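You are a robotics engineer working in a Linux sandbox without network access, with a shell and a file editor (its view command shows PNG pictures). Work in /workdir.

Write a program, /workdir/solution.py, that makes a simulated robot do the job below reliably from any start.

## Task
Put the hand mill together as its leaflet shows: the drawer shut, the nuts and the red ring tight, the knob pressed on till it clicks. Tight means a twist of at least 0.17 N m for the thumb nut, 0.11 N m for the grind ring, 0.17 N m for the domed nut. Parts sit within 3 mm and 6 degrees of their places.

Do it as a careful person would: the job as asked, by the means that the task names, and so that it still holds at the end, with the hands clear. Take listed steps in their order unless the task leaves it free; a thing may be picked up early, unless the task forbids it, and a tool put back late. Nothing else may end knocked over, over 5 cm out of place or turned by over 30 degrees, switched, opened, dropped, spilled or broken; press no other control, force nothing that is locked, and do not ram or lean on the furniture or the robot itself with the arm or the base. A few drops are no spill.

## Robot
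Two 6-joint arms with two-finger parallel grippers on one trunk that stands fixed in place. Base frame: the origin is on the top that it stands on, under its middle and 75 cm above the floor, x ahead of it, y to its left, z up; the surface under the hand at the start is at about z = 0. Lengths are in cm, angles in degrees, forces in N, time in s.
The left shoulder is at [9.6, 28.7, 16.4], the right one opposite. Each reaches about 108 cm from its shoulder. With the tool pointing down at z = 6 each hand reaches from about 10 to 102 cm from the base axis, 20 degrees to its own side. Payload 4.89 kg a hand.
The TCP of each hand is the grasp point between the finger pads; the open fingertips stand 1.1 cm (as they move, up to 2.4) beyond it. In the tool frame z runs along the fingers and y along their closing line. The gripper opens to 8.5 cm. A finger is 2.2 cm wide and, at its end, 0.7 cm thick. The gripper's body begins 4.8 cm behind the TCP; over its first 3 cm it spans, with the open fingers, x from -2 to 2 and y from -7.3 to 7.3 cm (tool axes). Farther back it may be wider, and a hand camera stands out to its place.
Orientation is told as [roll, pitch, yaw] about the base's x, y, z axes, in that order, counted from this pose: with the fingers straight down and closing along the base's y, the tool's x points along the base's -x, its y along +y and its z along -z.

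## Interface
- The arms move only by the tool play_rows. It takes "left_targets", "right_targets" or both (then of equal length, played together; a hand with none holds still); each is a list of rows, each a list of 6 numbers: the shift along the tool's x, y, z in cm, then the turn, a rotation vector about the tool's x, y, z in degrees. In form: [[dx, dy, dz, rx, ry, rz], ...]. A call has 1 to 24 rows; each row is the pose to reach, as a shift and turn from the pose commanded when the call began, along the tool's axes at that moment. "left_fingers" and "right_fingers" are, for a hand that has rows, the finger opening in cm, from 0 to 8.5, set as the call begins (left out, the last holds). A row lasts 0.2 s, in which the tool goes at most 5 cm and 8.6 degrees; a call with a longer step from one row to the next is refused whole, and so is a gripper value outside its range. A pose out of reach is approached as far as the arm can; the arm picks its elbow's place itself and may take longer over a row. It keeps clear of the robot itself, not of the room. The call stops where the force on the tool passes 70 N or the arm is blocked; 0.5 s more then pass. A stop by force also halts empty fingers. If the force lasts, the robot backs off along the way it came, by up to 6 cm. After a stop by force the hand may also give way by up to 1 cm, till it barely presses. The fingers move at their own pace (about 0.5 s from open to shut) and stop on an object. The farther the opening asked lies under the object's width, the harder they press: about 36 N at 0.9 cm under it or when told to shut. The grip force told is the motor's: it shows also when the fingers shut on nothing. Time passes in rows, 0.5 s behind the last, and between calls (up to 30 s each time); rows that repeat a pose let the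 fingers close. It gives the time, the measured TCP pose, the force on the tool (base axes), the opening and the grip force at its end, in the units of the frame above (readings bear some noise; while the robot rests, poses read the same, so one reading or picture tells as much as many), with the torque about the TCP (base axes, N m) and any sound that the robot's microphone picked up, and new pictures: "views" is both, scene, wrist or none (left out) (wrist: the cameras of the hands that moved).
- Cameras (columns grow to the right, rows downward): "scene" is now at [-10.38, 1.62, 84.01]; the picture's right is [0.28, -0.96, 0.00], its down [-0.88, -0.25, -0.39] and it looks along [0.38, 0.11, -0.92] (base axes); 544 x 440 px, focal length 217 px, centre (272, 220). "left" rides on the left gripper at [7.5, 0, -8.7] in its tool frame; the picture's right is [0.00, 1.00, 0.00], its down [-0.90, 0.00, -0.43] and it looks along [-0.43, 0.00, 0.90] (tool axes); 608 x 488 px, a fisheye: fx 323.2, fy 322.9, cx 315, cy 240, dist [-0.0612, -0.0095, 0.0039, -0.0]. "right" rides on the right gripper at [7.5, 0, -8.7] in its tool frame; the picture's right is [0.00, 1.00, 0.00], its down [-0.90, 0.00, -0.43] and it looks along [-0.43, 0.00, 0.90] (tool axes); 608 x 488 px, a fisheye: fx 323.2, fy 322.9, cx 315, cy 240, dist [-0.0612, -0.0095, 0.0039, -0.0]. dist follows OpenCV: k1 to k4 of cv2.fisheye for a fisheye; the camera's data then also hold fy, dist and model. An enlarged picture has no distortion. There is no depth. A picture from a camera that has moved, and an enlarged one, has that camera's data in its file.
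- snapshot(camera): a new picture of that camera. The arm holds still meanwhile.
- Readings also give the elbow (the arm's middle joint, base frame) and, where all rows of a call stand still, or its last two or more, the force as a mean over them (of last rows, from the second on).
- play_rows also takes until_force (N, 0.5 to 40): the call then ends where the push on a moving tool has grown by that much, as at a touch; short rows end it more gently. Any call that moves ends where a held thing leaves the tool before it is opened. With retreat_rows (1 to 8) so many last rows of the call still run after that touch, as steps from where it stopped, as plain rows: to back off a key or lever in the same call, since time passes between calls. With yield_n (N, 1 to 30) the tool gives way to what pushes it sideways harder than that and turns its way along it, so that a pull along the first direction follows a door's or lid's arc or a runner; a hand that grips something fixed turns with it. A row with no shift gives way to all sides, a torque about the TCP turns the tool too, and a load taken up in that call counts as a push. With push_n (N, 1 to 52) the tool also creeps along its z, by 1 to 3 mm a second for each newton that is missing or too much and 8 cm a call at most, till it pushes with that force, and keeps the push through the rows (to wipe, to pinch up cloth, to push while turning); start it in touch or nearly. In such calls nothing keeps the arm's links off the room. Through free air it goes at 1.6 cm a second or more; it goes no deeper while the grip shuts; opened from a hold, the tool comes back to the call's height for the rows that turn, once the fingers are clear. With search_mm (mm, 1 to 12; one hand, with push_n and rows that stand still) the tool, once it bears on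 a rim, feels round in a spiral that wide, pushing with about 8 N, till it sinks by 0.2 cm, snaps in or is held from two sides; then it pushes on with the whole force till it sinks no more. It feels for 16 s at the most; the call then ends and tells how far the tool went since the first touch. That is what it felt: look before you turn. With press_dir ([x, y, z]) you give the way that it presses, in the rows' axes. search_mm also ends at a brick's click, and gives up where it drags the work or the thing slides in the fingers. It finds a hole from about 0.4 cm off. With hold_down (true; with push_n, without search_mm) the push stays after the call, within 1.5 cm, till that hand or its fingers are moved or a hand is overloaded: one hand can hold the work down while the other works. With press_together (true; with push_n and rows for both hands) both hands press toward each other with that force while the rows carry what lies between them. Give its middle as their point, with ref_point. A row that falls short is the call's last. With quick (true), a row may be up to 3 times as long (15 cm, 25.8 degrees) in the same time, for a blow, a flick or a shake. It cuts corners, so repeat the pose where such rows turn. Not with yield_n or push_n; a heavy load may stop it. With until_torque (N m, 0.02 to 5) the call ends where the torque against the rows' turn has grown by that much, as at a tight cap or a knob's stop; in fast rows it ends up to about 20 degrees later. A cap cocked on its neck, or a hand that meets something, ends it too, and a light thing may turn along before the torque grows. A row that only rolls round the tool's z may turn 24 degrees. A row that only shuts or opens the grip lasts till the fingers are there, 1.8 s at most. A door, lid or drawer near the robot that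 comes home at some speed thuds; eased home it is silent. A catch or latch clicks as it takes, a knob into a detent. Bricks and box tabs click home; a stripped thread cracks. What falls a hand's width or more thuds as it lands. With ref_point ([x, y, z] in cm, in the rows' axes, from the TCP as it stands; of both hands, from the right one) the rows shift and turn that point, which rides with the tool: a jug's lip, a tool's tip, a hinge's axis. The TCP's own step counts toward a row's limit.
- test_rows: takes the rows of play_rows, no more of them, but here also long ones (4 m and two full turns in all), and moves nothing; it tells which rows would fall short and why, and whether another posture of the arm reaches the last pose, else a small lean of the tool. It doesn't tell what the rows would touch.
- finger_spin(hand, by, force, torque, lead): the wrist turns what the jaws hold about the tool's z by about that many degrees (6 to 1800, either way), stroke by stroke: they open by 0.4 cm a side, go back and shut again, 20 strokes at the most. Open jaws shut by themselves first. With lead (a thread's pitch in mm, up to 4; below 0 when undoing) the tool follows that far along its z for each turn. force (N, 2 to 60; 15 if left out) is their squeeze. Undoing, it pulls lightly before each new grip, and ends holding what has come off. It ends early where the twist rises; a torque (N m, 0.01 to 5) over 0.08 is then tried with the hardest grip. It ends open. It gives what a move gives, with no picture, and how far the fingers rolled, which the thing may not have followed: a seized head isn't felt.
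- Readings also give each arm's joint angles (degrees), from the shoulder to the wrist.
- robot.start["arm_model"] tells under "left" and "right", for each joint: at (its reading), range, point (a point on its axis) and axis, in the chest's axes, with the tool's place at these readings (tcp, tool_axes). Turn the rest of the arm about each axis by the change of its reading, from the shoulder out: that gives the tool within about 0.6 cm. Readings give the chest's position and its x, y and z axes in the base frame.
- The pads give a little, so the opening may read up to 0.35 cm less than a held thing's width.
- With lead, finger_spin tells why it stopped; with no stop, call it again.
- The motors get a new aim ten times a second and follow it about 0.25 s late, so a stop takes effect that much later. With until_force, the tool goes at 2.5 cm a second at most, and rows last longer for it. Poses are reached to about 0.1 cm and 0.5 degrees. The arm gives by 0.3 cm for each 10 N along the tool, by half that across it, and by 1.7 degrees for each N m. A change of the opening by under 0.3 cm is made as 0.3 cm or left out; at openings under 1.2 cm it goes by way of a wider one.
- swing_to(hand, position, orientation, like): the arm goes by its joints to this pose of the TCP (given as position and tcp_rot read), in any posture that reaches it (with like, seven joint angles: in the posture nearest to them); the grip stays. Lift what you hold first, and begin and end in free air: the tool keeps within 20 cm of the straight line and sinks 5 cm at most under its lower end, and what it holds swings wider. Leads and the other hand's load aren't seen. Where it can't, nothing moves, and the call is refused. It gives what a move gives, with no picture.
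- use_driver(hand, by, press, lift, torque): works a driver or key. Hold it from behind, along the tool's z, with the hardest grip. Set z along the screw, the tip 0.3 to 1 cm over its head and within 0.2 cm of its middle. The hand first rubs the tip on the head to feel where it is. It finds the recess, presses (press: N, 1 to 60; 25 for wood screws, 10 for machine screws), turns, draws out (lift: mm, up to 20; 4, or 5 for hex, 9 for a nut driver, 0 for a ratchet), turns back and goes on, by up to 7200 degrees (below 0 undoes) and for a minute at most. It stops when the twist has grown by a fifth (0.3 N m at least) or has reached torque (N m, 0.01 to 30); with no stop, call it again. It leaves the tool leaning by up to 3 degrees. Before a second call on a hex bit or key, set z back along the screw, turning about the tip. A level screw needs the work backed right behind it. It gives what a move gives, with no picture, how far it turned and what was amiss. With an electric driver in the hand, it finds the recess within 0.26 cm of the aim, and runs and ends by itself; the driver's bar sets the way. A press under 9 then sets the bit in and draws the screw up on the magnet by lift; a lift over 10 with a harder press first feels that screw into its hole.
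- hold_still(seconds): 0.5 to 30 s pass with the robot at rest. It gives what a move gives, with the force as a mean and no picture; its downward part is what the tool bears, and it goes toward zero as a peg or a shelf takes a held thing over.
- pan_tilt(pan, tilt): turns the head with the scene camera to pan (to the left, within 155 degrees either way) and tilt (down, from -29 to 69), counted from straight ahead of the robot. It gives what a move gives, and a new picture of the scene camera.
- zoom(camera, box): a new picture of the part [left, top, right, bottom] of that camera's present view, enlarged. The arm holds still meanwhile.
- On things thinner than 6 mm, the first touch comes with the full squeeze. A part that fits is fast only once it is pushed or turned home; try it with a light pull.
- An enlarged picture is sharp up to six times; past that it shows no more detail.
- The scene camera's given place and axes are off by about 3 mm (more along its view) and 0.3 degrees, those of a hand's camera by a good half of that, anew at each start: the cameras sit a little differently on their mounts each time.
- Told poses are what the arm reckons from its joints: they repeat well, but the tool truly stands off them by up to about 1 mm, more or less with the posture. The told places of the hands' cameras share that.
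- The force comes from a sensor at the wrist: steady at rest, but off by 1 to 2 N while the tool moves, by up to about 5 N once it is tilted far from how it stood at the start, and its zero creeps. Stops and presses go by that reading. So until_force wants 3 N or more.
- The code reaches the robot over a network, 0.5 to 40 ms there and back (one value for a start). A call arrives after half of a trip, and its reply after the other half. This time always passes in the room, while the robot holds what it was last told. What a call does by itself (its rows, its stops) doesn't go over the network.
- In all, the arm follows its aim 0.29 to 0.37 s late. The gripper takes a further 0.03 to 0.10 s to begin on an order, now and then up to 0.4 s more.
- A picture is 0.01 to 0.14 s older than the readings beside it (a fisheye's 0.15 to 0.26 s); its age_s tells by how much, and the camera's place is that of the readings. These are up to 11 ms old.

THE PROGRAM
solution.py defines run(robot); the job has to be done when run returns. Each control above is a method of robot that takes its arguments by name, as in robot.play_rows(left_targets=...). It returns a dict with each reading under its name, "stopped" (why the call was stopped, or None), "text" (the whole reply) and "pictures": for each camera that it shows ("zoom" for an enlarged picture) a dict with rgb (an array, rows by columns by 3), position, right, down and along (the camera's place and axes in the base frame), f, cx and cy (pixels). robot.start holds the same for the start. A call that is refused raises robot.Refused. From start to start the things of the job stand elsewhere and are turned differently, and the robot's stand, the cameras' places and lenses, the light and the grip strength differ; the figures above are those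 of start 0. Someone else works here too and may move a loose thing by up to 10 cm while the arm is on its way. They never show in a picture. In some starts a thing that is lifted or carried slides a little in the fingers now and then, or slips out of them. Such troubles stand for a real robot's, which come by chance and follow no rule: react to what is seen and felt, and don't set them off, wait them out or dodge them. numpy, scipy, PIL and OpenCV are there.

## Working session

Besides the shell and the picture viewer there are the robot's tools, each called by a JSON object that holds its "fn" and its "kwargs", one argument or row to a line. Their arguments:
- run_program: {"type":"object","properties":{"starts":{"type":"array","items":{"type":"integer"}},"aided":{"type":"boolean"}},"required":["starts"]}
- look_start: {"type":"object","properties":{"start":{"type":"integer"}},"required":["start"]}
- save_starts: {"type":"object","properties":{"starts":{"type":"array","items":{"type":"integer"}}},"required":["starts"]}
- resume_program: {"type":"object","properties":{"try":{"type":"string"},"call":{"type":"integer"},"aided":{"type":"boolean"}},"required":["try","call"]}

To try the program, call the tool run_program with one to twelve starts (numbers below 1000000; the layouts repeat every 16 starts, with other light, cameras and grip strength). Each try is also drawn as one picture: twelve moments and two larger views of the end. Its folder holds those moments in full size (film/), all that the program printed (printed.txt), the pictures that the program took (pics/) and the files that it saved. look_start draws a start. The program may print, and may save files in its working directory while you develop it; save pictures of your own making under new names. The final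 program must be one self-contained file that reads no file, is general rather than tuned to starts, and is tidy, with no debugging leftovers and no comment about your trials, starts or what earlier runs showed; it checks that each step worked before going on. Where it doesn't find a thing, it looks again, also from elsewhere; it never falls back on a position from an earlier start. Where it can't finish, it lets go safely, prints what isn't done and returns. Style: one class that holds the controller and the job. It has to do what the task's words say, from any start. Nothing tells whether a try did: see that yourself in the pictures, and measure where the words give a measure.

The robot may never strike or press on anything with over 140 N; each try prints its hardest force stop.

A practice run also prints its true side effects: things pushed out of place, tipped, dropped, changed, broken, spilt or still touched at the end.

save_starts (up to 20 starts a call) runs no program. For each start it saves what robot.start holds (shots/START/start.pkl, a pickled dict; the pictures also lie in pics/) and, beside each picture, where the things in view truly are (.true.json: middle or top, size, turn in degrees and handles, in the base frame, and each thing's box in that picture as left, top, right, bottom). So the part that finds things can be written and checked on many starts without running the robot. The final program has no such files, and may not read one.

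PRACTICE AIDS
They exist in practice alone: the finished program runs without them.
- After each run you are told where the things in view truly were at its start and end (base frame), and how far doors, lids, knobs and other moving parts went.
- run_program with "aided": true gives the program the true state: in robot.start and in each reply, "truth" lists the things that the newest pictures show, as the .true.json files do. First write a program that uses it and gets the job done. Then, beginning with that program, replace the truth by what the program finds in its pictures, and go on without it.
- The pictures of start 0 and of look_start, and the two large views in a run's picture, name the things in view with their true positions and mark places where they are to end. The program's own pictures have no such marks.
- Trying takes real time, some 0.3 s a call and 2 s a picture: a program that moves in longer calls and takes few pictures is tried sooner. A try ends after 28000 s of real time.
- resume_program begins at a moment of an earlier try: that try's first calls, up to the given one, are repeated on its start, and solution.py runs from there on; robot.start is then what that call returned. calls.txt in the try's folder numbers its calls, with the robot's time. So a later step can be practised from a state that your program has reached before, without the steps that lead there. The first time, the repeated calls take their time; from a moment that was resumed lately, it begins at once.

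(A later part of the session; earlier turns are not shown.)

```bash
cd /workdir && cat src/10_robot.py src/20_fit.py
```

```text
class MillBuilder:
    """The controller of both arms, and the job."""

    def __init__(self, robot):
        self.robot, self.now = robot, robot.start
        self.aim = {hand: self.tool(hand) for hand in HANDS}
        self.load = dict.fromkeys(HANDS)
        self.mount = {camera: np.eye(4) for camera in (*HANDS, "scene")}
        self.grey = {camera: np.full(3, 105.0) for camera in self.mount}
        self.lens = {camera: self.view_of(camera, shot) for camera, shot in robot.start["pictures"].items()}
        self.rest = {hand: min(self.joints(hand)[0], 0) for hand in HANDS}
        self.way_out = dict.fromkeys(HANDS)
        self.things, self.last_seen = {}, {}
        self.walls, self.right_edge = np.zeros((0, 3)), np.inf
        self.bay, self.crank_yaw, self.heard = None, 0, ""
        self.failures, self.random = 0, np.random.default_rng(0)

    def whim(self, count=None):
        """Random costs that grow once a step has failed twice, so that the next try goes another way."""
        return self.random.uniform(0, 0.7 * max(self.failures - 1, 0), count)

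    # ---------------------------------------------------------------- readings and plain moves
    def call(self, control, **arguments):
        reply = getattr(self.robot, control)(**arguments)
        self.heard += "".join(row for row in reply["text"].splitlines() if row.startswith("heard"))
        if "left_position" in reply:
            self.now = reply
        return reply

    def tool(self, hand):
        turn = Rotation.from_euler("xyz", self.now[hand + "_tcp_rot"], degrees=True).as_matrix()
        return frame(self.now[hand + "_position"], turn * [-1, 1, -1])

    def joints(self, hand):
        return np.delete(self.now[hand + "_joint angles"], 2)

    def opening(self, hand):
        return float(np.clip(self.now[hand + "_opening"], 0, 8.5))

    def force(self, hand):
        return np.array(self.now[hand + "_ft_force"])

    def play(self, hand, poses, fingers=None, **options):
        """Takes the tool through the poses. Returns why it stopped early, or None."""
        if fingers is not None:
            options[hand + "_fingers"] = float(np.clip(fingers, 0, 8.5))
        for first in range(0, len(poses), 24):
            steps = inverse(self.aim[hand]) @ np.array(poses[first:first + 24])
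            rows = [[*map(float, step[:3, 3]), *map(float, turn_of(step))] for step in steps]
            stopped = self.call("play_rows", **{hand + "_targets": rows}, **options)["stopped"]
            goal, there = self.aim[hand] @ steps[-1], self.tool(hand)
            arrived = not stopped and "push_n" not in options and np.less(gap(goal, there), (0.5, 2)).all()
            self.aim[hand] = between(there, goal, 0.7) if arrived else there
            if stopped:
                return stopped
        return None

    def glide(self, hand, goal, step=4.0, **options):
        return self.play(hand, [*line(self.aim[hand], goal, step), goal], **options)

    def nudge(self, hand, by, step=4.0, **options):
        return self.glide(hand, shifted(self.aim[hand], by), step, **options)

    def set_fingers(self, hand, opening):
        self.play(hand, [self.aim[hand]] * 3, opening)

    # ---------------------------------------------------------------- keeping clear
    def body(self, hand):
        """The balls of an arm as it stands."""
        gripper = placed(self.tool(hand), gripper_balls(round(self.opening(hand), 1)))
        return np.vstack([gripper, arm_at(hand, self.joints(hand))[1]])

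    def obstacles(self, without=()):
        clouds = [carry(thing.pose, thing.form.cloud) for name, thing in self.things.items()
                  if name not in without and thing.grip is None]
        return cKDTree(np.vstack([self.walls, *clouds]), balanced_tree=False, compact_nodes=False)

    def room(self, hand, joints, opening, obstacles, load=None, other=None):
        """How much room the hand, its arm and its load have at these joint angles, 2.5 cm at the most."""
        room, valid = np.full(len(joints), -9.0), np.isfinite(joints).all(-1)
        if not valid.any():
            return room
        poses, arm = arm_at(hand, joints[valid])
        gripper = gripper_balls(round(opening, 1))
        gripper = gripper + np.outer(0.05 * np.maximum(-gripper[:, 2] - 2, 0), [0, 0, 0, 1])
        small, large = placed(poses, gripper[gripper[:, 3] < 1.3]), placed(poses, gripper[gripper[:, 3] >= 1.3])
        held, rooms = [] if load is None else [placed(poses, load)], [np.full(len(poses), 2.5)]
        for balls in (small, large, *held, arm + [0, 0, 0, 0.5]):
            near = obstacles.query(balls[..., :3], distance_upper_bound=balls[..., 3].max() + 2.5)[0]
            rooms.append((np.minimum(near, balls[..., 2]) - balls[..., 3]).min(1))
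        hand_balls = np.concatenate([small[:, ::5], large[:, ::2], *held], 1)
        moving = np.concatenate([hand_balls, arm[:, SHOULDER_BALLS:]], 1)
        beside = BASES if other is None else np.vstack([BASES, other[other[:, 3] > 0.5][::2]])
        rooms += [apart(moving, MAST) + 1.0, apart(moving, beside) - 2.4, apart(hand_balls, arm[:, :UPPER_BALLS]) - 2.2]
        room[valid] = np.min(rooms, 0)
        return room

    def carried(self, hand):
        """The balls of what the hand holds, in the tool's axes."""
        thing = self.load[hand]
        return None if thing is None else placed(thing.grip, load_balls(thing.kind))

    @staticmethod
    def shaft(hand, pose, room_on):
        """Joint angles, each with its room, that lead straight up from the pose, or aside where something hangs over it."""
        def step_to(steps, least):
            way = joints_for(hand, [shifted(pose, step) for step in steps], slack=4)
            room = room_on(way)
            return room.max() > least and (steps[room.argmax()], way[room.argmax()], room.max())
        stops, found = [], step_to([0 * Z], -8)
        while found and len(stops) < 21:
            pose, stops = shifted(pose, found[0]), [*stops, found[1:]]
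            found = (step_to([1.5 * Z], min(stops[0][1], 0.15) - 0.12)
                     or step_to(1.2 * heading(np.arange(0, 360, 45)), stops[-1][1] + 0.1))
        return stops

    def route(self, hand, goal, opening):
        """Joint angles that lead to the goal: straight up, across, straight down. None if no way is clear."""
        obstacles, other, load = self.obstacles(), self.body(OTHER[hand]), self.carried(hand)
        marks = np.array([[0, 0, 0, 0], [7, 0, -9, 0], [0, 6, -6, 0]])

        def room_on(way):
            return self.room(hand, way, opening, obstacles, load, other)

        def allowed(way, ends, growth):
            """The room to ask for on the way: what there is at its ends, and more with the distance from them."""
            places = placed(arm_at(hand, np.vstack([way, *(end[0] for end in ends)]))[0], marks)
            return np.min([room - 0.1 + growth * np.linalg.norm(places[:-2] - place, axis=-1).max(1)
                           for (_, room), place in zip(ends, places[-2:])], 0)
        shafts = [self.shaft(hand, pose, room_on) for pose in (self.aim[hand], goal)]
        stops = [{min(k, len(shaft) - 1) for k in (0, 2, 5, 9, 14, 20) if shaft} for shaft in shafts]
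        bends = np.vstack([np.zeros(6), np.outer((1, 2), (8, -14, 6, -8, 0, 0)),
                           np.random.default_rng(0).normal((-5, -10, -5, 0, 0, 0), (18, 12, 15, 15, 10, 25), (30, 6))])
        options = []
        for i, j, k in itertools.product(*stops, range(len(bends))):
            first, last = shafts[0][i][0], shafts[1][j][0]
            middle = (first + last) / 2 + bends[k]
            if np.less(JOINT_RANGE[0], middle).all() and np.less(middle, JOINT_RANGE[1]).all():
                options.append((2 * (i + j) + 2 * k + np.abs([first - middle, last - middle]).max(1).sum(), i, j, middle))
        best, lowest = None, np.inf
        for tried, (cost, i, j, middle) in enumerate(sorted(options, key=lambda option: option[0])):
            if cost >= lowest or (best is not None and tried > 60):
                break
            tops = shafts[0][i], shafts[1][j]
            way = np.vstack([np.linspace(a, b, int(np.abs(a - b).max() / 2.5) + 2)
                             for a, b in itertools.pairwise([tops[0][0], middle, tops[1][0]])])
            least = np.minimum(allowed(way, tops, 0.15), 0.8)
            if (room_on(way[2::5]) > least[2::5]).all() and ((room := room_on(way)) > least).all():
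                cost += 40 * max((np.minimum(allowed(way, (shafts[0][0], shafts[1][0]), 0.1), 2.5) - room).max(), 0)
                if cost < lowest:
                    rise, fall = ([joints for joints, _ in shaft[:k + 1]] for shaft, k in zip(shafts, (i, j)))
                    best, lowest = np.vstack([rise, way, fall[::-1]]), cost
        return best

    def travel(self, hand, goal, fingers=None, needed=True):
        """Goes to the goal through free air. Unless it is needed, it may return False for want of a way."""
        way = self.route(hand, goal, max(fingers or 0, self.opening(hand)))
        if way is None:
            if needed:
                raise RuntimeError(f"the {hand} hand has no clear way")
            return False
        poses, rows = arm_at(hand, way)[0], [self.aim[hand]]
        for pose, following in itertools.pairwise(poses):
            if np.greater(gap(rows[-1], following), (4.5, 7)).any():
                rows += list(line(rows[-1], pose, 4.5))
        rows += [*line(rows[-1], goal, 2.5), goal]
        self.way_out[hand] = None
        stopped = self.play(hand, rows[1:], fingers)
        if stopped or np.greater(gap(self.tool(hand), goal), (1, 4)).any():
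            raise RuntimeError(f"the {hand} hand did not arrive: {stopped}")
        self.way_out[hand] = goal[:3, 3]
        return True

    def back_out(self, hand):
        """Goes straight back to where the hand's last travel ended."""
        if self.way_out[hand] is not None:
            self.nudge(hand, self.way_out[hand] - self.aim[hand][:3, 3], 1.2)

    def parked(self, hand):
        """The tool's pose and the arm's balls when it is drawn back, high and to its own side."""
        pose, arm = arm_at(hand, np.array([self.rest[hand], -10, 84, 74, 90, self.rest[hand]]))
        return pose, np.vstack([placed(pose, gripper_balls(8.5)), arm])

    def is_parked(self, hand):
        return gap(self.tool(hand), self.parked(hand)[0])[0] < 3

    def park(self, hand):
        if not self.is_parked(hand):
            self.travel(hand, self.parked(hand)[0])

    # ---------------------------------------------------------------- pictures
    def view_of(self, camera, shot):
        axes = Rotation.from_matrix(np.column_stack([shot["right"], shot["down"], shot["along"]])).as_matrix()
        told = frame(shot["position"], axes)
        view = Record(camera=camera, rgb=shot["rgb"], told=told, pose=told @ self.mount[camera], dist=shot.get("dist"),
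                      f=np.array([shot["f"], shot.get("fy", shot["f"])]), centre=np.array([shot["cx"], shot["cy"]]),
                      layers={}, tool=told @ inverse(HAND_CAMERA))
        balls = np.vstack([self.body("left"), self.body("right"), BASES, MAST[:4]])
        rays = balls[:, :3] - told[:3, 3]
        lengths, corners = np.linalg.norm(rays, axis=1), sight(view, np.multiply(shot["rgb"].shape[1::-1], [[0], [0.5], [1]]))
        spans = np.degrees(np.arcsin(np.minimum((balls[:, 3] + 0.3) / lengths, 1)))
        field = angle(corners, corners[1]).max() + 5
        view.balls = balls[(lengths > balls[:, 3] + 2.2) & (angle(rays, corners[1]) < field + spans)]
        view.held = {thing.name: (thing.form, self.tool(hand) @ thing.grip, 0.15)
                     for hand, thing in self.load.items() if thing}
        view.grey = self.table_colour(view)
        return view

    def table_colour(self, view):
        """The table's grey as this camera gives it, taken anew from each picture that shows much of the table."""
        points = grid_round((30, 8), (20, 34), 1.5)
        points = points[self.in_sight(view, points, [])]
        if len(points) > 350:
            colours = sample(view.rgb, project(view, points)[None])[0] + 1.0
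            tints = np.diff(np.log(colours))
            alike = (np.abs(tints - tints[::10, None]) < 0.08).all(-1)
            self.grey[view.camera] = np.median(colours[alike[alike.sum(1).argmax()]], 0)
        return self.grey[view.camera]

    def picture(self, camera, points=None):
        """A new picture: the whole view, or enlarged round these points."""
        if points is None:
            return self.view_of(camera, self.call("snapshot", camera=camera)["pictures"][camera])
        lens = self.lens[camera]
        if camera in HANDS:
            lens.pose = self.tool(camera) @ HAND_CAMERA @ self.mount[camera]
        pixels, size = project(lens, points), np.array(lens.rgb.shape[1::-1])
        half = np.clip(np.ptp(pixels, axis=0).max() * 0.55 + 12, 45, 210)
        middle = np.clip((pixels.min(0) + pixels.max(0)) / 2, half, size - half)
        box = [int(edge) for edge in (*(middle - half), *(middle + half))]
        return self.view_of(camera, self.call("zoom", camera=camera, box=box)["pictures"]["zoom"])

    def screens(self, *without):
        """The things that may hide others, as posed shapes."""
        return [(thing.form, thing.pose, 0.2 if name == "leaflet" else -0.12) for name, thing in self.things.items()
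                if name not in without and thing.grip is None]

    @staticmethod
    def layer(view, level):
        """The picture halved level times and smoothed, with the table's grey as its unit."""
        if level not in view.layers:
            image = view.rgb.astype(np.float32)
            for _ in range(level):
                image = cv2.resize(image, None, fx=0.5, fy=0.5, interpolation=cv2.INTER_AREA)
            view.layers[level] = cv2.GaussianBlur(image, (0, 0), 0.8) / view.grey.astype(np.float32)
        return view.layers[level]

    @staticmethod
    def unscreened(eye, points, balls, screens):
        """Which points have none of these balls and posed shapes between them and the eye."""
        middle = points.mean(0)
        size = np.linalg.norm(points - middle, axis=1).max()
        seen = ~behind(balls[covers(balls, middle[None], eye, size + 0.1)[0]], points, eye, 0.1)
        for form, pose, margin in screens:
            near = seen & behind(np.append(carry(pose, form.middle), form.size)[None], points, eye, max(margin, 0))
            if near.any():
                seen[near] = ~hidden(form, pose, points[near], eye, margin)
        return seen

    def in_sight(self, view, points, screens):
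        """Which points the picture shows."""
        eye, pixels = view.pose[:3, 3], project(view, points)
        seen = ((pixels > 2) & (pixels < np.array(view.rgb.shape[1::-1]) - 2)).all(-1)
        seen &= unit(points - eye) @ view.pose[:3, 2] > 0.6
        if seen.any():
            seen[seen] = self.unscreened(eye, points[seen], view.balls, screens)
        return seen

    # ---------------------------------------------------------------- fitting shapes to edges
    def outline(self, form, pose, view, screens=()):
        """Points of the shape's edges that the view shows, and the step along the edge at each."""
        rows = form.edges
        toward = carry(inverse(pose), view.pose[:3, 3]) - rows[:, :3]
        one, two = dot(toward, rows[:, 6:9]) > 0, dot(toward, rows[:, 9:12]) > 0
        rows = rows[(one != two) | (one & (rows[:, 12] > 0))]
        points = carry(pose, rows[:, :3])
        own = [(form, pose, -0.015)] * (len(form.solids) > 1)
        seen = self.in_sight(view, points, [*own, *screens, *(held for held in view.held.values() if held[0] is not form)])
        return points[seen], rows[seen, 3:6] @ pose[:3, :3].T

    def edge_equations(self, form, pose, view, reach, screens, pivot):
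        """For each edge point: how a shift and a turn of the shape move it across the edge in the picture,
        how far off the picture's edge lies (both in cm), how clear that edge is, and the length it stands for."""
        points, steps = self.outline(form, pose, view, screens)
        if len(points) < 4:
            return np.zeros((0, 6)), np.zeros(0), np.zeros(0), np.zeros(0)
        pixels = project(view, points)
        moves = np.stack([project(view, points + 0.01 * axis) - pixels for axis in (X, Y, Z)], -1) / 0.01
        along = np.einsum("nij,nj->ni", moves, steps)
        across = unit(along[:, ::-1] * [1, -1])
        slopes = np.einsum("ni,nij->nj", across, moves)
        scale = np.linalg.norm(slopes, axis=1) + 1e-6
        level = int(np.clip(np.log2(reach * np.median(scale) / 4), 0, 3))
        span = max(reach * np.median(scale) / 2 ** level, 2.0)
        offsets = np.arange(-np.ceil(span) - 2, np.ceil(span) + 2.1, 0.5)
        lines = pixels[:, None] / 2 ** level + offsets[:, None] * across[:, None]
        side = 1.5 * across[:, None, ::-1] * [1, -1]
        values = sum(sample(self.layer(view, level), lines + k * side) for k in (-1, 0, 1)) / 3
        strength = np.linalg.norm(values[:, 3:] - values[:, :-3], axis=-1)
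        before, here, after = strength[:, :-2], strength[:, 1:-1], strength[:, 2:]
        places = offsets[1:-4] + 0.75 + 0.25 * (after - before) / np.maximum(2 * here - before - after, 1e-6)
        contrast = here / (values[:, 2:-3].mean(-1) + 0.3)
        clear = (here >= before) * (here > after) * contrast ** 2 / (contrast ** 2 + 0.08 ** 2)
        best = np.arange(len(points)), (clear * np.sqrt(contrast) * np.exp(-np.minimum(places / span, 9) ** 2)).argmax(1)
        slopes /= scale[:, None]
        return (np.hstack([slopes, np.radians(np.cross(points - pivot, slopes))]),
                np.clip(places[best], -99, 99) * 2 ** level / scale, clear[best], np.linalg.norm(along, axis=1) / scale)

    def fit(self, form, pose, views, give, reaches, screens=(), axes=np.eye(3), about=(0, 0, 0), mount_give=(0,) * 6):
        """Draws the pose to the edges in the views. give: how freely it may shift along the axes and turn about
        them, round its point about; mount_give: the same for the camera on its mount.
        Returns the pose and the share of its edges that are seen there."""
        basis, mount = np.kron(np.eye(2), axes) * give, np.diag(mount_give)
        total, share = np.zeros(12), 0.0
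        for reach in reaches:
            parts, pivot = [], carry(pose, about)
            for view in views:
                slopes, *rest = self.edge_equations(form, pose, view, reach, screens, pivot)
                lever = np.radians(np.cross(pivot - view.pose[:3, 3], slopes[:, :3]))
                camera = -np.hstack([slopes[:, :3], slopes[:, 3:] + lever]) @ np.kron(np.eye(2), view.pose[:3, :3])
                parts.append([np.hstack([slopes @ basis, camera @ mount]), *rest])
            slopes, gaps, clear, lengths = (np.concatenate(p) for p in zip(*parts))
            if len(gaps) < 8:
                return pose, 0.0
            step = np.zeros(12)
            for width in (1.0, 0.5, 0.3):
                near = 1 / (1 + ((gaps - slopes @ step) / (width * reach)) ** 2) ** 2
                weights = clear * near * np.sqrt(lengths) / (0.5 * reach) ** 2
                step = np.linalg.solve((slopes.T * weights) @ slopes + np.eye(12), slopes.T @ (weights * gaps) - total)
            share = (clear * lengths) @ (np.abs(gaps - slopes @ step) < 0.6 * reach) / lengths.sum()
            total += step
            move, slip = basis @ step[:6], mount @ step[6:]
            pose = shifted(turned(pose, move[3:], pivot), move[:3])
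            for view in views:
                view.pose = view.pose @ frame(slip[:3], slip[3:])
        return pose, share

    # ---------------------------------------------------------------- close looks
    def vantage(self, points, near, without=(), others=(), hands=HANDS):
        """A hand and a pose from which its camera sees the points well, and not as the other views do; or None."""
        target, obstacles = (points.min(0) + points.max(0)) / 2, self.obstacles()
        options, points = [], thinned(points, 30)[0]
        for hand in hands:
            poses, costs = [], []
            for yaw, lean, more in itertools.product(range(0, 360, 20), (0, -14, 14, -28), (0, 5, 11, 19)):
                poses.append(looking_at(target, near + more, yaw, lean))
                way = target - carry(poses[-1], HAND_CAMERA[:3, 3])
                costs.append(more / 12 + abs(lean) / 40 + 0.3 * self.is_parked(hand) + max(target[1] * MIRROR[hand][1], 0) / 80
                             + sum(max(42 - angle(way, target - view.pose[:3, 3]), 0) / 10 for view in others))
            joints = joints_for(hand, poses)
            costs += np.abs(joints - self.joints(hand)).max(1) / 250 + strain(joints) + self.whim(len(poses))
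            options += [(cost, hand, pose, row) for cost, pose, row in zip(costs, poses, joints) if np.isfinite(cost)]
        best, lowest = None, np.inf
        for cost, hand, pose, joints in sorted(options, key=lambda option: option[0]):
            if cost >= lowest:
                break
            other = self.parked(OTHER[hand])[1]
            if self.room(hand, joints[None], 8.5, obstacles, None, other)[0] > 1.5:
                balls = np.vstack([arm_at(hand, joints)[1], other, BASES, MAST[:4]])
                cost += 5 * (1 - self.unscreened(carry(pose, HAND_CAMERA[:3, 3]), points, balls, self.screens(*without)).mean())
                if cost < lowest:
                    best, lowest = (hand, pose), cost
        return best

    def look(self, points, near, without=(), others=(), hands=HANDS):
        """An enlarged picture of the points by one of the hands, or None if neither gets there."""
        while hands and (found := self.vantage(points, near, without, others, hands)):
            hand, pose = found
            self.park(OTHER[hand])
            if self.travel(hand, pose, 8.5, needed=False):
                return self.picture(hand, points)
            hands = set(hands) - {hand}
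        return None

    def calibrate(self, hand):
        """Finds how the hand's camera sits on its mount, and the case's pose, from views all round the case."""
        case, views, fits = self.things["case"], [], []
        self.park(OTHER[hand])
        for yaw, lean in ((-140, -18), (-70, 5), (0, -25), (70, 0), (140, -18)):
            for far, less, turn in itertools.product((24, 31, 38), (1, 0.4, -0.3), (0, 20, -20)):
                pose = looking_at(carry(case.pose, DECK * Z), far, yaw + turn + 10 * self.whim(), lean * less)
                room = self.room(hand, joints_for(hand, [pose]), 8.5, self.obstacles(), None, self.body(OTHER[hand]))[0]
                if room > 1.5 and self.travel(hand, pose, 8.5, needed=False):
                    views.append(self.picture(hand, carry(case.pose, case.form.corners)))
                    break
        if len(views) < 3:
            raise RuntimeError(f"the {hand} hand does not get round the case")
        give, screens = (1, 1, 0.03, 0.05, 0.05, 3), self.screens("case")
        poses = [case.pose @ frame(turn=yaw * Z) for yaw in range(-44, 45, 4)]
        rough, = self.likeliest(case.form, poses, views, screens, 0.2, grid_round((0, 0), 3, 0.3))
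        for quarter in (0, 90):
            copies = [Record(**vars(view)) for view in views]
            pose, _ = self.fit(case.form, rough @ frame(turn=quarter * Z), copies, give, (0.9, 0.6, 0.4), screens)
            pose, share = self.fit(case.form, flat(pose), copies, give, (0.4, 0.3, 0.2, 0.15, 0.1, 0.08, 0.06), screens,
                                   mount_give=(0.2, 0.2, 0.2, 0.25, 0.25, 0.25))
            fits.append((self.agreement(case.form, pose, copies, screens, 0)[0], share, pose, copies))
        self.say("quarters", np.array([one[:2] for one in fits]).T.flatten())
        _, share, pose, views = max(fits, key=lambda one: one[0])
        self.trace("calibrated", case, views, pose, share)
        if share < 0.35:
            raise RuntimeError(f"the {hand} camera could not be checked on the case")
        self.mount[hand] = inverse(views[0].told) @ views[0].pose
        self.move_case(pose)

    def openness(self, pose):
        """Above 0 if the case, taken at this pose, shows its opening where it should: two jambs, and no wall's foot."""
        lines = [(np.linspace((x, -5.41, 2.2), (x, -5.41, 4.2), 20), X) for x in (-4.63, 4.63)]
        lines.append((np.linspace((-4, -5.41, FLOOR), (4, -5.41, FLOOR), 20), Z))
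        view = self.look(carry(pose, np.vstack([points for points, _ in lines])), 24)
        if view is None:
            return 0.0
        steps = [abs(np.log(np.divide(*(sample(view.rgb, project(view, carry(pose, points + side * across))[None]).mean() + 2
                                        for side in (-0.22, 0.22))))) for points, across in lines]
        self.trace("openness " + str(np.array(steps)), self.things["case"], [view], pose, 0)
        return (steps[0] + steps[1]) / 2 - steps[2]

    def move_case(self, pose):
        """Notes the case's pose, and with it those of the parts on it."""
        change = pose @ inverse(self.things["case"].pose)
        for thing in self.things.values():
            if thing.fitted or thing.name == "case":
                thing.pose = change @ thing.pose
```

```bash
cd /workdir && cat src/25_find.py src/30_survey.py
```

```text
    # ---------------------------------------------------------------- finding things
    def paint_maps(self, view):
        """How much the pixels of the halved picture look like each paint. Grey ones have to stand out as well."""
        if "paints" not in view.layers:
            image = cv2.resize(view.rgb, None, fx=0.5, fy=0.5, interpolation=cv2.INTER_AREA)
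            logs = np.log((image + 2.0) / (view.grey + 2)).astype(np.float32)
            colours = np.dstack([-np.diff(logs), logs.mean(-1)])
            window = int(np.clip(2 * view.f[0] / view.pose[2, 3], 4, 90)) * 2 + 1
            change = logs - np.log((cv2.medianBlur(image, window) + 2.0) / (view.grey + 2))
            fine = cv2.GaussianBlur(np.log(view.rgb.mean(-1, dtype=np.float32) + 2), (0, 0), max(window / 70, 0.7))
            specks = cv2.morphologyEx(fine, cv2.MORPH_TOPHAT, np.ones((window // 6 * 2 + 1,) * 2))
            specks = cv2.GaussianBlur(np.clip(specks - 0.05, 0, 0.4), (0, 0), window / 14)[::2, ::2]
            marks = {"steel": ramp(specks, 0, 0.08), "ivory": ramp(specks, 0, 0.08), "white": ramp(change[..., 2], 0.1, 0.4),
                     "black": ramp(-change.mean(-1), 0.05, 0.25)}
            maps = [np.exp(-0.5 * (((colours - row[:3]) / row[3:]) ** 2).sum(-1)) * marks.get(paint, 1)
                    for paint, row in PAINTS.items()]
            view.layers["paints"] = np.array([cv2.GaussianBlur(one, (0, 0), 0.8) for one in maps], np.float16)
        return view.layers["paints"]

    def open_map(self, view, name, top):
        """Which pixels of the halved picture show neither the robot nor a known thing, but for the top searched."""
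        size = self.paint_maps(view).shape[:0:-1]
        pixels = np.stack(np.meshgrid(*(np.arange(3, 2 * length, 6) for length in size)), -1)
        points, eye = at_height(view, pixels, 0).reshape(-1, 3), view.pose[:3, 3]
        if "robot" not in view.layers:
            view.layers["robot"] = ~behind(view.balls, points, eye, 0.3) & (unit(points - eye) @ view.pose[:3, 2] > 0.6)
        if top == "case":
            points = at_height(view, pixels, DECK).reshape(-1, 3)
        screens = [(form, pose, 0.5) for form, pose, _ in [*self.screens(name, top), *view.held.values()]]
        shown = view.layers["robot"] & self.unscreened(eye, points, view.balls[:0], screens)
        return np.pad(cv2.resize(shown.reshape(pixels.shape[:2]).astype(np.uint8), size), 1)

    def resemblance(self, probes, poses, views, masks, picks=slice(None)):
        """For each pose: how much better the colours suit the thing on it than round it."""
        points, normals, paints, on = (rows[picks] for rows in vars(probes).values())
        sums = np.zeros((2, len(poses), len(points)))
        for view, mask in zip(views, masks):
            toward = view.pose[:3, 3] - poses[:, :3, 3]
            near = np.flatnonzero(unit(toward) @ view.pose[:3, 2] < -0.4)
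            turns, toward = poses[near, :3, :3], toward[near]
            pixels = project(view, points @ turns.transpose(0, 2, 1) + poses[near, None, :3, 3]) / 2
            u, v = np.clip(pixels + 1, 0, np.array(mask.shape[::-1]) - 1).astype(int).transpose(2, 0, 1)
            sharp = np.minimum(view.f[0] / np.linalg.norm(toward, axis=1, keepdims=True) / 8, 1)
            weights = mask[v, u] * ramp((unit(toward)[:, None] @ turns)[:, 0] @ normals.T, -0.1, 0.3) * sharp
            sums[0, near] += weights * np.pad(self.paint_maps(view), ((0, 0), (1, 1), (1, 1)))[paints, v, u]
            sums[1, near] += weights
        inside, outside = (sums[0][:, part].sum(1) / (sums[1][:, part].sum(1) + 0.2 * part.sum() + 1e-6) for part in (on, ~on))
        return inside - outside

    def support(self, points, top, margin=0.0):
        """The height of what these points lie over: the top of the board or the case, grown by the margin, or the table."""
        if top not in self.things:
            return np.zeros(np.shape(points)[:-1])
        local = carry(inverse(self.things[top].pose), points)
        return TOPS[top] * (np.abs(local[..., :2]) < SHAPES[top].corners.max(0)[:2] + margin).all(-1)

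    def likelihood(self, places):
        """Places behind the leaflets' row or toward the neighbour's work count for less."""
        if "leaflet" not in self.things:
            return 1.0
        return 0.55 ** np.add(places[:, 0] > self.foot() + 1, places[:, 1] < self.right_edge, dtype=float)

    def guesses(self, name, views, places, top):
        """The poses on these places that suit the colours best, with their scores."""
        kind = kind_of(name)
        tilt, size = tilts_of(kind)[0], SHAPES[kind].size
        probes, masks = probes_of(kind, tilt), [self.open_map(view, name, top) for view in views]
        places = places + np.outer(self.support(places, top) * (size < 8), Z)
        places = places[self.unscreened(1000 * Z, places + 0.5 * Z, MAST[:1], self.screens(name))]
        yaws = [0] if kind == "leaflet" or kind in BANDS and not any(tilt) else range(0, 360, 12)

        def lying(yaw):
            return resting(kind, tilt, yaw) + np.pad(places[:, :, None], ((0, 0), (0, 1), (3, 0)))
        central = np.argsort(np.linalg.norm(carry(resting(kind, tilt), probes.points)[:, :2], axis=1) + 99 * ~probes.on)[:8]
        rough = self.resemblance(probes, lying(0), views, masks, central)
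        places = places[np.argsort(-rough * self.likelihood(places))[:4000 // len(yaws) + 500]]
        poses = np.vstack([lying(yaw) for yaw in yaws])
        middles, found = np.tile(places, (len(yaws), 1)), []
        scores = self.resemblance(probes, poses, views, masks) * self.likelihood(middles)
        while len(found) < 8 and scores.max() > max([0.03, *(0.3 * score for score, _ in found)]):
            best = scores.argmax()
            found.append((scores[best], poses[best]))
            scores[np.linalg.norm(middles - middles[best], axis=1) < size + 0.5] = 0
        return found

    def agreement(self, form, pose, views, screens, blur, shifts=np.zeros((1, 3))):
        """For each shift of the pose: how much of the shape's outline runs along edges in the views."""
        total = np.zeros(len(shifts))
        for view in views:
            points, steps = self.outline(form, pose, view, screens)
            if len(points) < 4:
                continue
            pixels = project(view, points)
            moves = (project(view, points + 0.01 * np.eye(3)[:, None]) - pixels) / 0.01
            scale = np.linalg.norm(moves) / (2 * len(points)) ** 0.5
            level = int(scale > 25)
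            key = "edges", level, max(round(blur * scale / 2 ** level), 0.6)
            if key not in view.layers:
                image = self.layer(view, level)
                slope = (cv2.Sobel(image, -1, 1, 0) + 1j * cv2.Sobel(image, -1, 0, 1)) / (image.mean(-1, keepdims=True) + 0.3)
                grain = (slope ** 2).sum(-1) / ((np.abs(slope) ** 2).sum(-1) + 0.2 ** 2)
                view.layers[key] = cv2.GaussianBlur(np.dstack([grain.real, grain.imag]), (0, 0), key[2])
            along = (project(view, points + steps) - pixels) @ [1, 1j] / scale
            across = -along ** 2 / (np.abs(along) + 1e-9)
            grain = sample(view.layers[key], (pixels + np.tensordot(shifts, moves, 1)) / 2 ** level)
            total += grain[..., 0] @ across.real + grain[..., 1] @ across.imag - 0.15 * np.abs(along).sum()
        return total / len(views) / (2 * np.pi * form.size)

    def likeliest(self, form, poses, views, screens, blur, shifts=np.zeros((1, 3)), count=1):
        """Of these poses, each with any of the shifts, those whose outlines run best along the edges."""
        scores = np.array([self.agreement(form, pose, views, screens, blur, shifts) for pose in poses])
        return [shifted(poses[k], shifts[scores[k].argmax()]) for k in np.argsort(-scores.max(1))[:count]]

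    def candidates(self, name, views, middles, span, top="board"):
        """Poses within the span of the middles where the thing may lie, the likeliest first."""
        kind, ranked = kind_of(name), []
        form, middles = SHAPES[kind], np.array(middles)
        places = grid_round((middles.min(0) + middles.max(0)) / 2, np.ptp(middles, axis=0) / 2 + span,
                            np.clip(form.size / 5, 0.4, 1))
        reaches = np.multiply((1, 0.6, 0.4, 0.3), np.interp(form.size, (2.5, 4.5, 11), (0.7, 1.3, 2)))
        for score, pose in self.guesses(name, views, places, top):
            give = (1, 1, 0.02, 0.1, 0.1, 0 if kind in BANDS and form.size < 5 else 8)
            pose, share = self.fit(form, pose, views, give, reaches, self.screens(name), about=form.middle)
            ranked.append((share * score ** 0.5, pose))
        self.say("candidates", name, *[f"{show(pose)} {rank:.2f}" for rank, pose in sorted(ranked, key=lambda one: -one[0])[:4]])
        return [pose for _, pose in sorted(ranked, key=lambda one: -one[0])]

    def postures(self, kind, guess, top):
        """The ways in which a thing may lie at the guess, in groups of one tilt, and whether that tilt is loose."""
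        place = carry(guess, SHAPES[kind].middle)
        if kind == "spindle" and tilt_of(guess) < 10:
            yield [guess], False
            return
        for tilt, height in itertools.product(tilts_of(kind), {float(self.support(place, top, margin)) for margin in (-1.5, 1.0)}):
            loose = np.linalg.norm(tilt) % 180 > 1 or kind == "crank" and any(tilt)
            groups = ([range(0, 360, 12 if loose else 360)] if kind in BANDS and kind != "spindle" else
                      yaw_of(guess) + np.add.outer(np.arange(0, 360, 90), (-5, -2, 0, 2, 5)))
            for yaws in groups:
                yield [resting(kind, tilt, yaw, (*place[:2], height)) for yaw in yaws], loose

    def tumbled(self, form, views, guess, screens):
        """Poses in which a large thing may lean on others near the guess, fitted from many beginnings."""
        leans = Rotation.from_rotvec([0 * X, *20 * heading(np.arange(0, 360, 45))], degrees=True)
        turns = [lean * quarter for lean in leans for quarter in Rotation.create_group("C4")]
        turns = [*(turn.as_matrix() @ guess[:3, :3] for turn in turns), *Rotation.random(90, self.random).as_matrix()]
        centre, floor, found = form.cloud.mean(0), carry(guess, form.corners)[:, 2].min(), []
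        starts = [frame(carry(guess, centre), turn) @ frame(-centre) for turn in turns]
        starts = [shifted(pose, (floor - carry(pose, form.corners)[:, 2].min()) * Z) for pose in starts]
        for _ in range(3):
            for pose in starts:
                pose, _ = self.fit(form, pose, views, (1, 1, 1, 15, 15, 15), (1.2, 0.8, 0.5, 0.3, 0.18, 0.1, 0.07),
                                   screens, about=centre)
                if carry(pose, form.corners)[:, 2].min() > -0.4:
                    found.append((self.agreement(form, pose, views, screens, 0)[0], pose))
            found.sort(key=lambda one: -one[0])
            starts = [pose @ frame(centre, turn) @ frame(-centre)
                      for _, pose in found[:2] for turn in Rotation.create_group("O").as_matrix()]
        return found[:10]

    def propped(self, name, pose):
        """Whether a round part lies on a side that it can rest on, or has a known thing to lean on."""
        kind = kind_of(name)
        return (any(abs(tilt_of(pose) - side) < 8 for side in sides_of(kind))
                or self.obstacles([name]).query(carry(pose, SHAPES[kind].cloud))[0].min() < 0.45)

    def lacks_bore(self, pose, view):
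        """Whether the view is bright where it should look into the dark bore in a part's underside."""
        slant = angle(-pose[:3, 2], view.pose[:3, 3] - pose[:3, 3])
        return 20 < slant < 60 and sample(self.layer(view, 0), project(view, pose[None, None, :3, 3])).mean() > 0.6

    def recognise(self, name, views, guess):
        """How the thing near the guess lies, from close views: its pose, how well edges and colours bear
        that out, and its lead over any other way to lie."""
        kind, screens, found = kind_of(name), self.screens(name), []
        form, top = SHAPES[kind], "case" if guess[2, 3] > DECK / 2 else "board"
        for poses, loose in self.postures(kind, guess, top):
            shifts = np.vstack([grid_round((0, 0), 1.2 + form.size / 9, 0.1) + up * Z for up in (0, 0.2)[:1 + loose]])
            spin = 0 if kind in BANDS and not loose else 5
            give = (0.3, 0.3, 0.3, 10, 10, spin) if loose else (0.3, 0.3, 0.02, 0.1, 0.1, spin)
            for pose in self.likeliest(form, poses, views, screens, 0.04, shifts, 3 if len(poses) > 5 else 1):
                pose, _ = self.fit(form, pose, views, give, (0.15, 0.1, 0.1, 0.07, 0.06), screens, about=form.middle)
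                score = self.agreement(form, pose, views, screens, 0)[0] * (0.88 if loose or tilt_of(pose) > 5 else 1)
                if loose and kind in BANDS and not self.propped(name, pose):
                    score *= 0.75
                if kind in ("dome", "knob") and any(self.lacks_bore(pose, view) for view in views):
                    score *= 0.6
                if not (loose and kind in BANDS and abs(wrap(tilt_of(pose), 180)) < 12):
                    found.append((score, tidied(kind, pose)))
        if self.failures and form.size > 4.5 and max(score for score, _ in found) < 0.8 * CLARITY[name]:
            found += [(0.88 * score, tidied(kind, pose)) for score, pose in self.tumbled(form, views, guess, screens)]
        score, pose = max(found, key=lambda one: one[0])
        axis = 0 if kind in ("drawer", "crank") else 2
        rivals = [other for other, rival in found if angle(rival[:3, axis], pose[:3, axis]) > 20]
        probes = probes_of(kind, max(tilts_of(kind), key=lambda tilt: frame(turn=tilt)[2, :3] @ pose[2, :3]))
        colour = self.resemblance(probes, pose[None], views, [self.open_map(view, name, top) for view in views])[0]
        if kind == "spindle" and tilt_of(pose) < 10:
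            colour = 0.4
        return Record(pose=pose, credit=score / CLARITY[name] * max(colour, 0) ** 0.25,
                      score=score / CLARITY[name], colour=colour,  # dev
                      lead=1 - max(rivals, default=0) / max(score, 0.01))


    # ---------------------------------------------------------------- the survey of the table
    def foot(self):
        """The x at which the leaflet stands on the table."""
        leaflet = self.things["leaflet"]
        return carry(leaflet.pose, leaflet.form.corners)[:, 0].min()

    def fence(self):
        """Walls to keep off: the room's, the row in which the leaflets stand, and a lid over the neighbour's work.
        The last two give way where a part has been seen."""
        foot = self.foot()
        places = np.array([carry(thing.pose, thing.form.middle) for name, thing in self.things.items() if name != "leaflet"])
        self.right_edge = min(self.right_edge, self.things["board"].pose[1, 3] - 17, places[:, 1].min() - 6.5)
        ys = np.arange(-70.0, 110)
        ys = ys[(np.abs(ys - self.things["leaflet"].pose[1, 3]) > 21)
                & (np.abs(ys - places[places[:, 0] > foot - 3, 1:2]) > 11).all(0)]
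        self.walls = np.array([(foot + 0.55 * z, y, z) for y in ys for z in range(28)]
                              + [(foot + 20, y, z) for y in range(-60, 100, 3) for z in range(0, 90, 3)]
                              + [(x, -54, z) for x in range(-20, 80, 3) for z in range(0, 90, 3)]
                              + [(foot - back, self.right_edge - y, 12.5) for back in range(5, 36) for y in range(14)])
        self.walls = self.walls[np.linalg.norm(self.walls - SHOULDER, axis=1) > 24]

    def overview(self, pan, tilt):
        """Whole pictures of the head and of both parked hands."""
        for hand in HANDS:
            self.park(hand)
        self.lens["scene"] = self.view_of("scene", self.call("pan_tilt", pan=pan, tilt=tilt)["pictures"]["scene"])
        return [self.lens["scene"], *(self.picture(hand) for hand in HANDS)]

    def find_workplace(self):
        """Finds the case, the board and the leaflet, and checks both hands' cameras on the case."""
        views, wanted = [], {"case", "board", "leaflet"}
        for pan, tilt in ((15, 66), (40, 55), (-10, 55)):
            views += self.overview(pan, tilt)
            self.things = {}
            for name, middle, span in (("case", (32, 15), (34, 45)), ("board", (32, 0), (34, 45)), ("leaflet", (62, 15), (18, 30))):
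                if poses := self.candidates(name, views, [middle], span):
                    self.things[name] = new_thing(name, poses[0])
                    self.trace("wide", self.things[name], views, poses[0], 0)
            if wanted <= set(self.things):
                self.fence()
                for hand in HANDS:
                    self.calibrate(hand)
                self.move_case(max((self.things["case"].pose @ frame(turn=yaw * Z) for yaw in (0, 180)), key=self.openness))
                return
        raise RuntimeError(f"not found: {', '.join(wanted - set(self.things))}")

    def inspect(self, name, guess):
        """Looks at the guess closely from two sides, and from more while it is in doubt how the thing lies."""
        form, views, found = SHAPES[kind_of(name)], [], None
        while len(views) < 4 and (len(views) < 2 or found.credit > 0.36 and (found.lead < 0.16 or found.credit < 0.48)):
            view = self.look(carry(guess, form.corners), 21 + form.size, [name], views, [v.camera for v in views[:1]] or HANDS)
            if view is None:
                break
            views.append(view)
            if len(views) > 1:
                found = self.recognise(name, views, guess)
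                self.judge(name, views, guess, found)
        return found

    def find(self, name, guesses):
        """Inspects the guesses till one of them clearly is the thing, or takes the best that is good enough."""
        best = None
        for guess in guesses[:4]:
            found = self.inspect(name, guess)
            if found and found.credit > (best.credit if best else 0.42):
                best = found
                if best.credit > 0.5:
                    break
        if best:
            self.things[name] = new_thing(name, best.pose)
            self.fence()

    def spindle_stands(self, views):
        """Where the spindle may stand in the board, the likelier first. That also tells which way the board lies."""
        board = self.things["board"]
        pose, _ = self.fit(board.form, board.pose, views, (1, 1, 0.02, 0.05, 0.05, 3), (1.2, 0.8, 0.5, 0.3, 0.2), self.screens("board"))
        poses = [flat(pose), flat(pose) @ frame(turn=180 * Z)]
        scores = [self.agreement(SHAPES["spindle"], pose @ SPINDLE_STAND, views, self.screens("spindle"), 0.1,
                                 grid_round((0, 0), 0.5, 0.1)).max() for pose in poses]
        self.say("stands", show(pose), np.array(scores))
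        board.pose = poses[np.argmax(scores)]
        return [board.pose @ SPINDLE_STAND]

    def search(self, names, middles):
        """Looks over the table round the middles for those parts that are not known, if need be from two sides."""
        span, others = (14.5, 16), [[self.lens["scene"]] for _ in middles]
        for _ in range(2):
            if set(names) <= set(self.things):
                return
            views = []
            for middle, earlier in zip(middles, others):
                if view := self.look(grid_round(middle, span, 4.8) + Z, 36, others=earlier):
                    views.append(view)
                    earlier[:] = [view]
            self.keep("tiles", views)
            for name in names:
                if name == "spindle" and name not in self.things:
                    self.find(name, self.spindle_stands(views))
                if name not in self.things:
                    self.find(name, self.candidates(name, views, middles, np.add(span, 4)))

    def search_table(self):
        """Searches the whole workplace for all parts that are not known."""
        corner = np.array([self.foot(), self.things["board"].pose[1, 3]])
        self.search(CLARITY, corner + [(-37.5, -9), (-8.5, -9), (-8.5, 22.5), (-8.5, 54), (-37.5, 54), (-37.5, 22.5)])

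    def forget(self, thing):
        """Notes that a thing is no longer sure to be where it was."""
        self.last_seen[thing.name] = thing.pose[:2, 3]
        if thing.name != "case":
            del self.things[thing.name]

    def search_deck(self, name):
        """Looks from three sides whether the part has fallen onto the case."""
        case, views = self.things["case"].pose, []
        for _ in range(3):
            views += filter(None, [self.look(carry(case, grid_round((0, 0), 6.5, 3.2) + DECK * Z), 25, ["case"], views)])
        self.find(name, self.candidates(name, views, [case[:2, 3]], 8, "case"))

    def located(self, name):
        """The part; if it is not known, it is searched for, first where it was last seen."""
        if name not in self.things and name in self.last_seen:
            self.search([name], [self.last_seen[name]])
        if name not in self.things and name in self.last_seen:
            self.search_deck(name)
        if name not in self.things:
            self.search_table()
        if name not in self.things:
            raise RuntimeError(f"the {name} is nowhere to be seen")
        return self.things[name]
```

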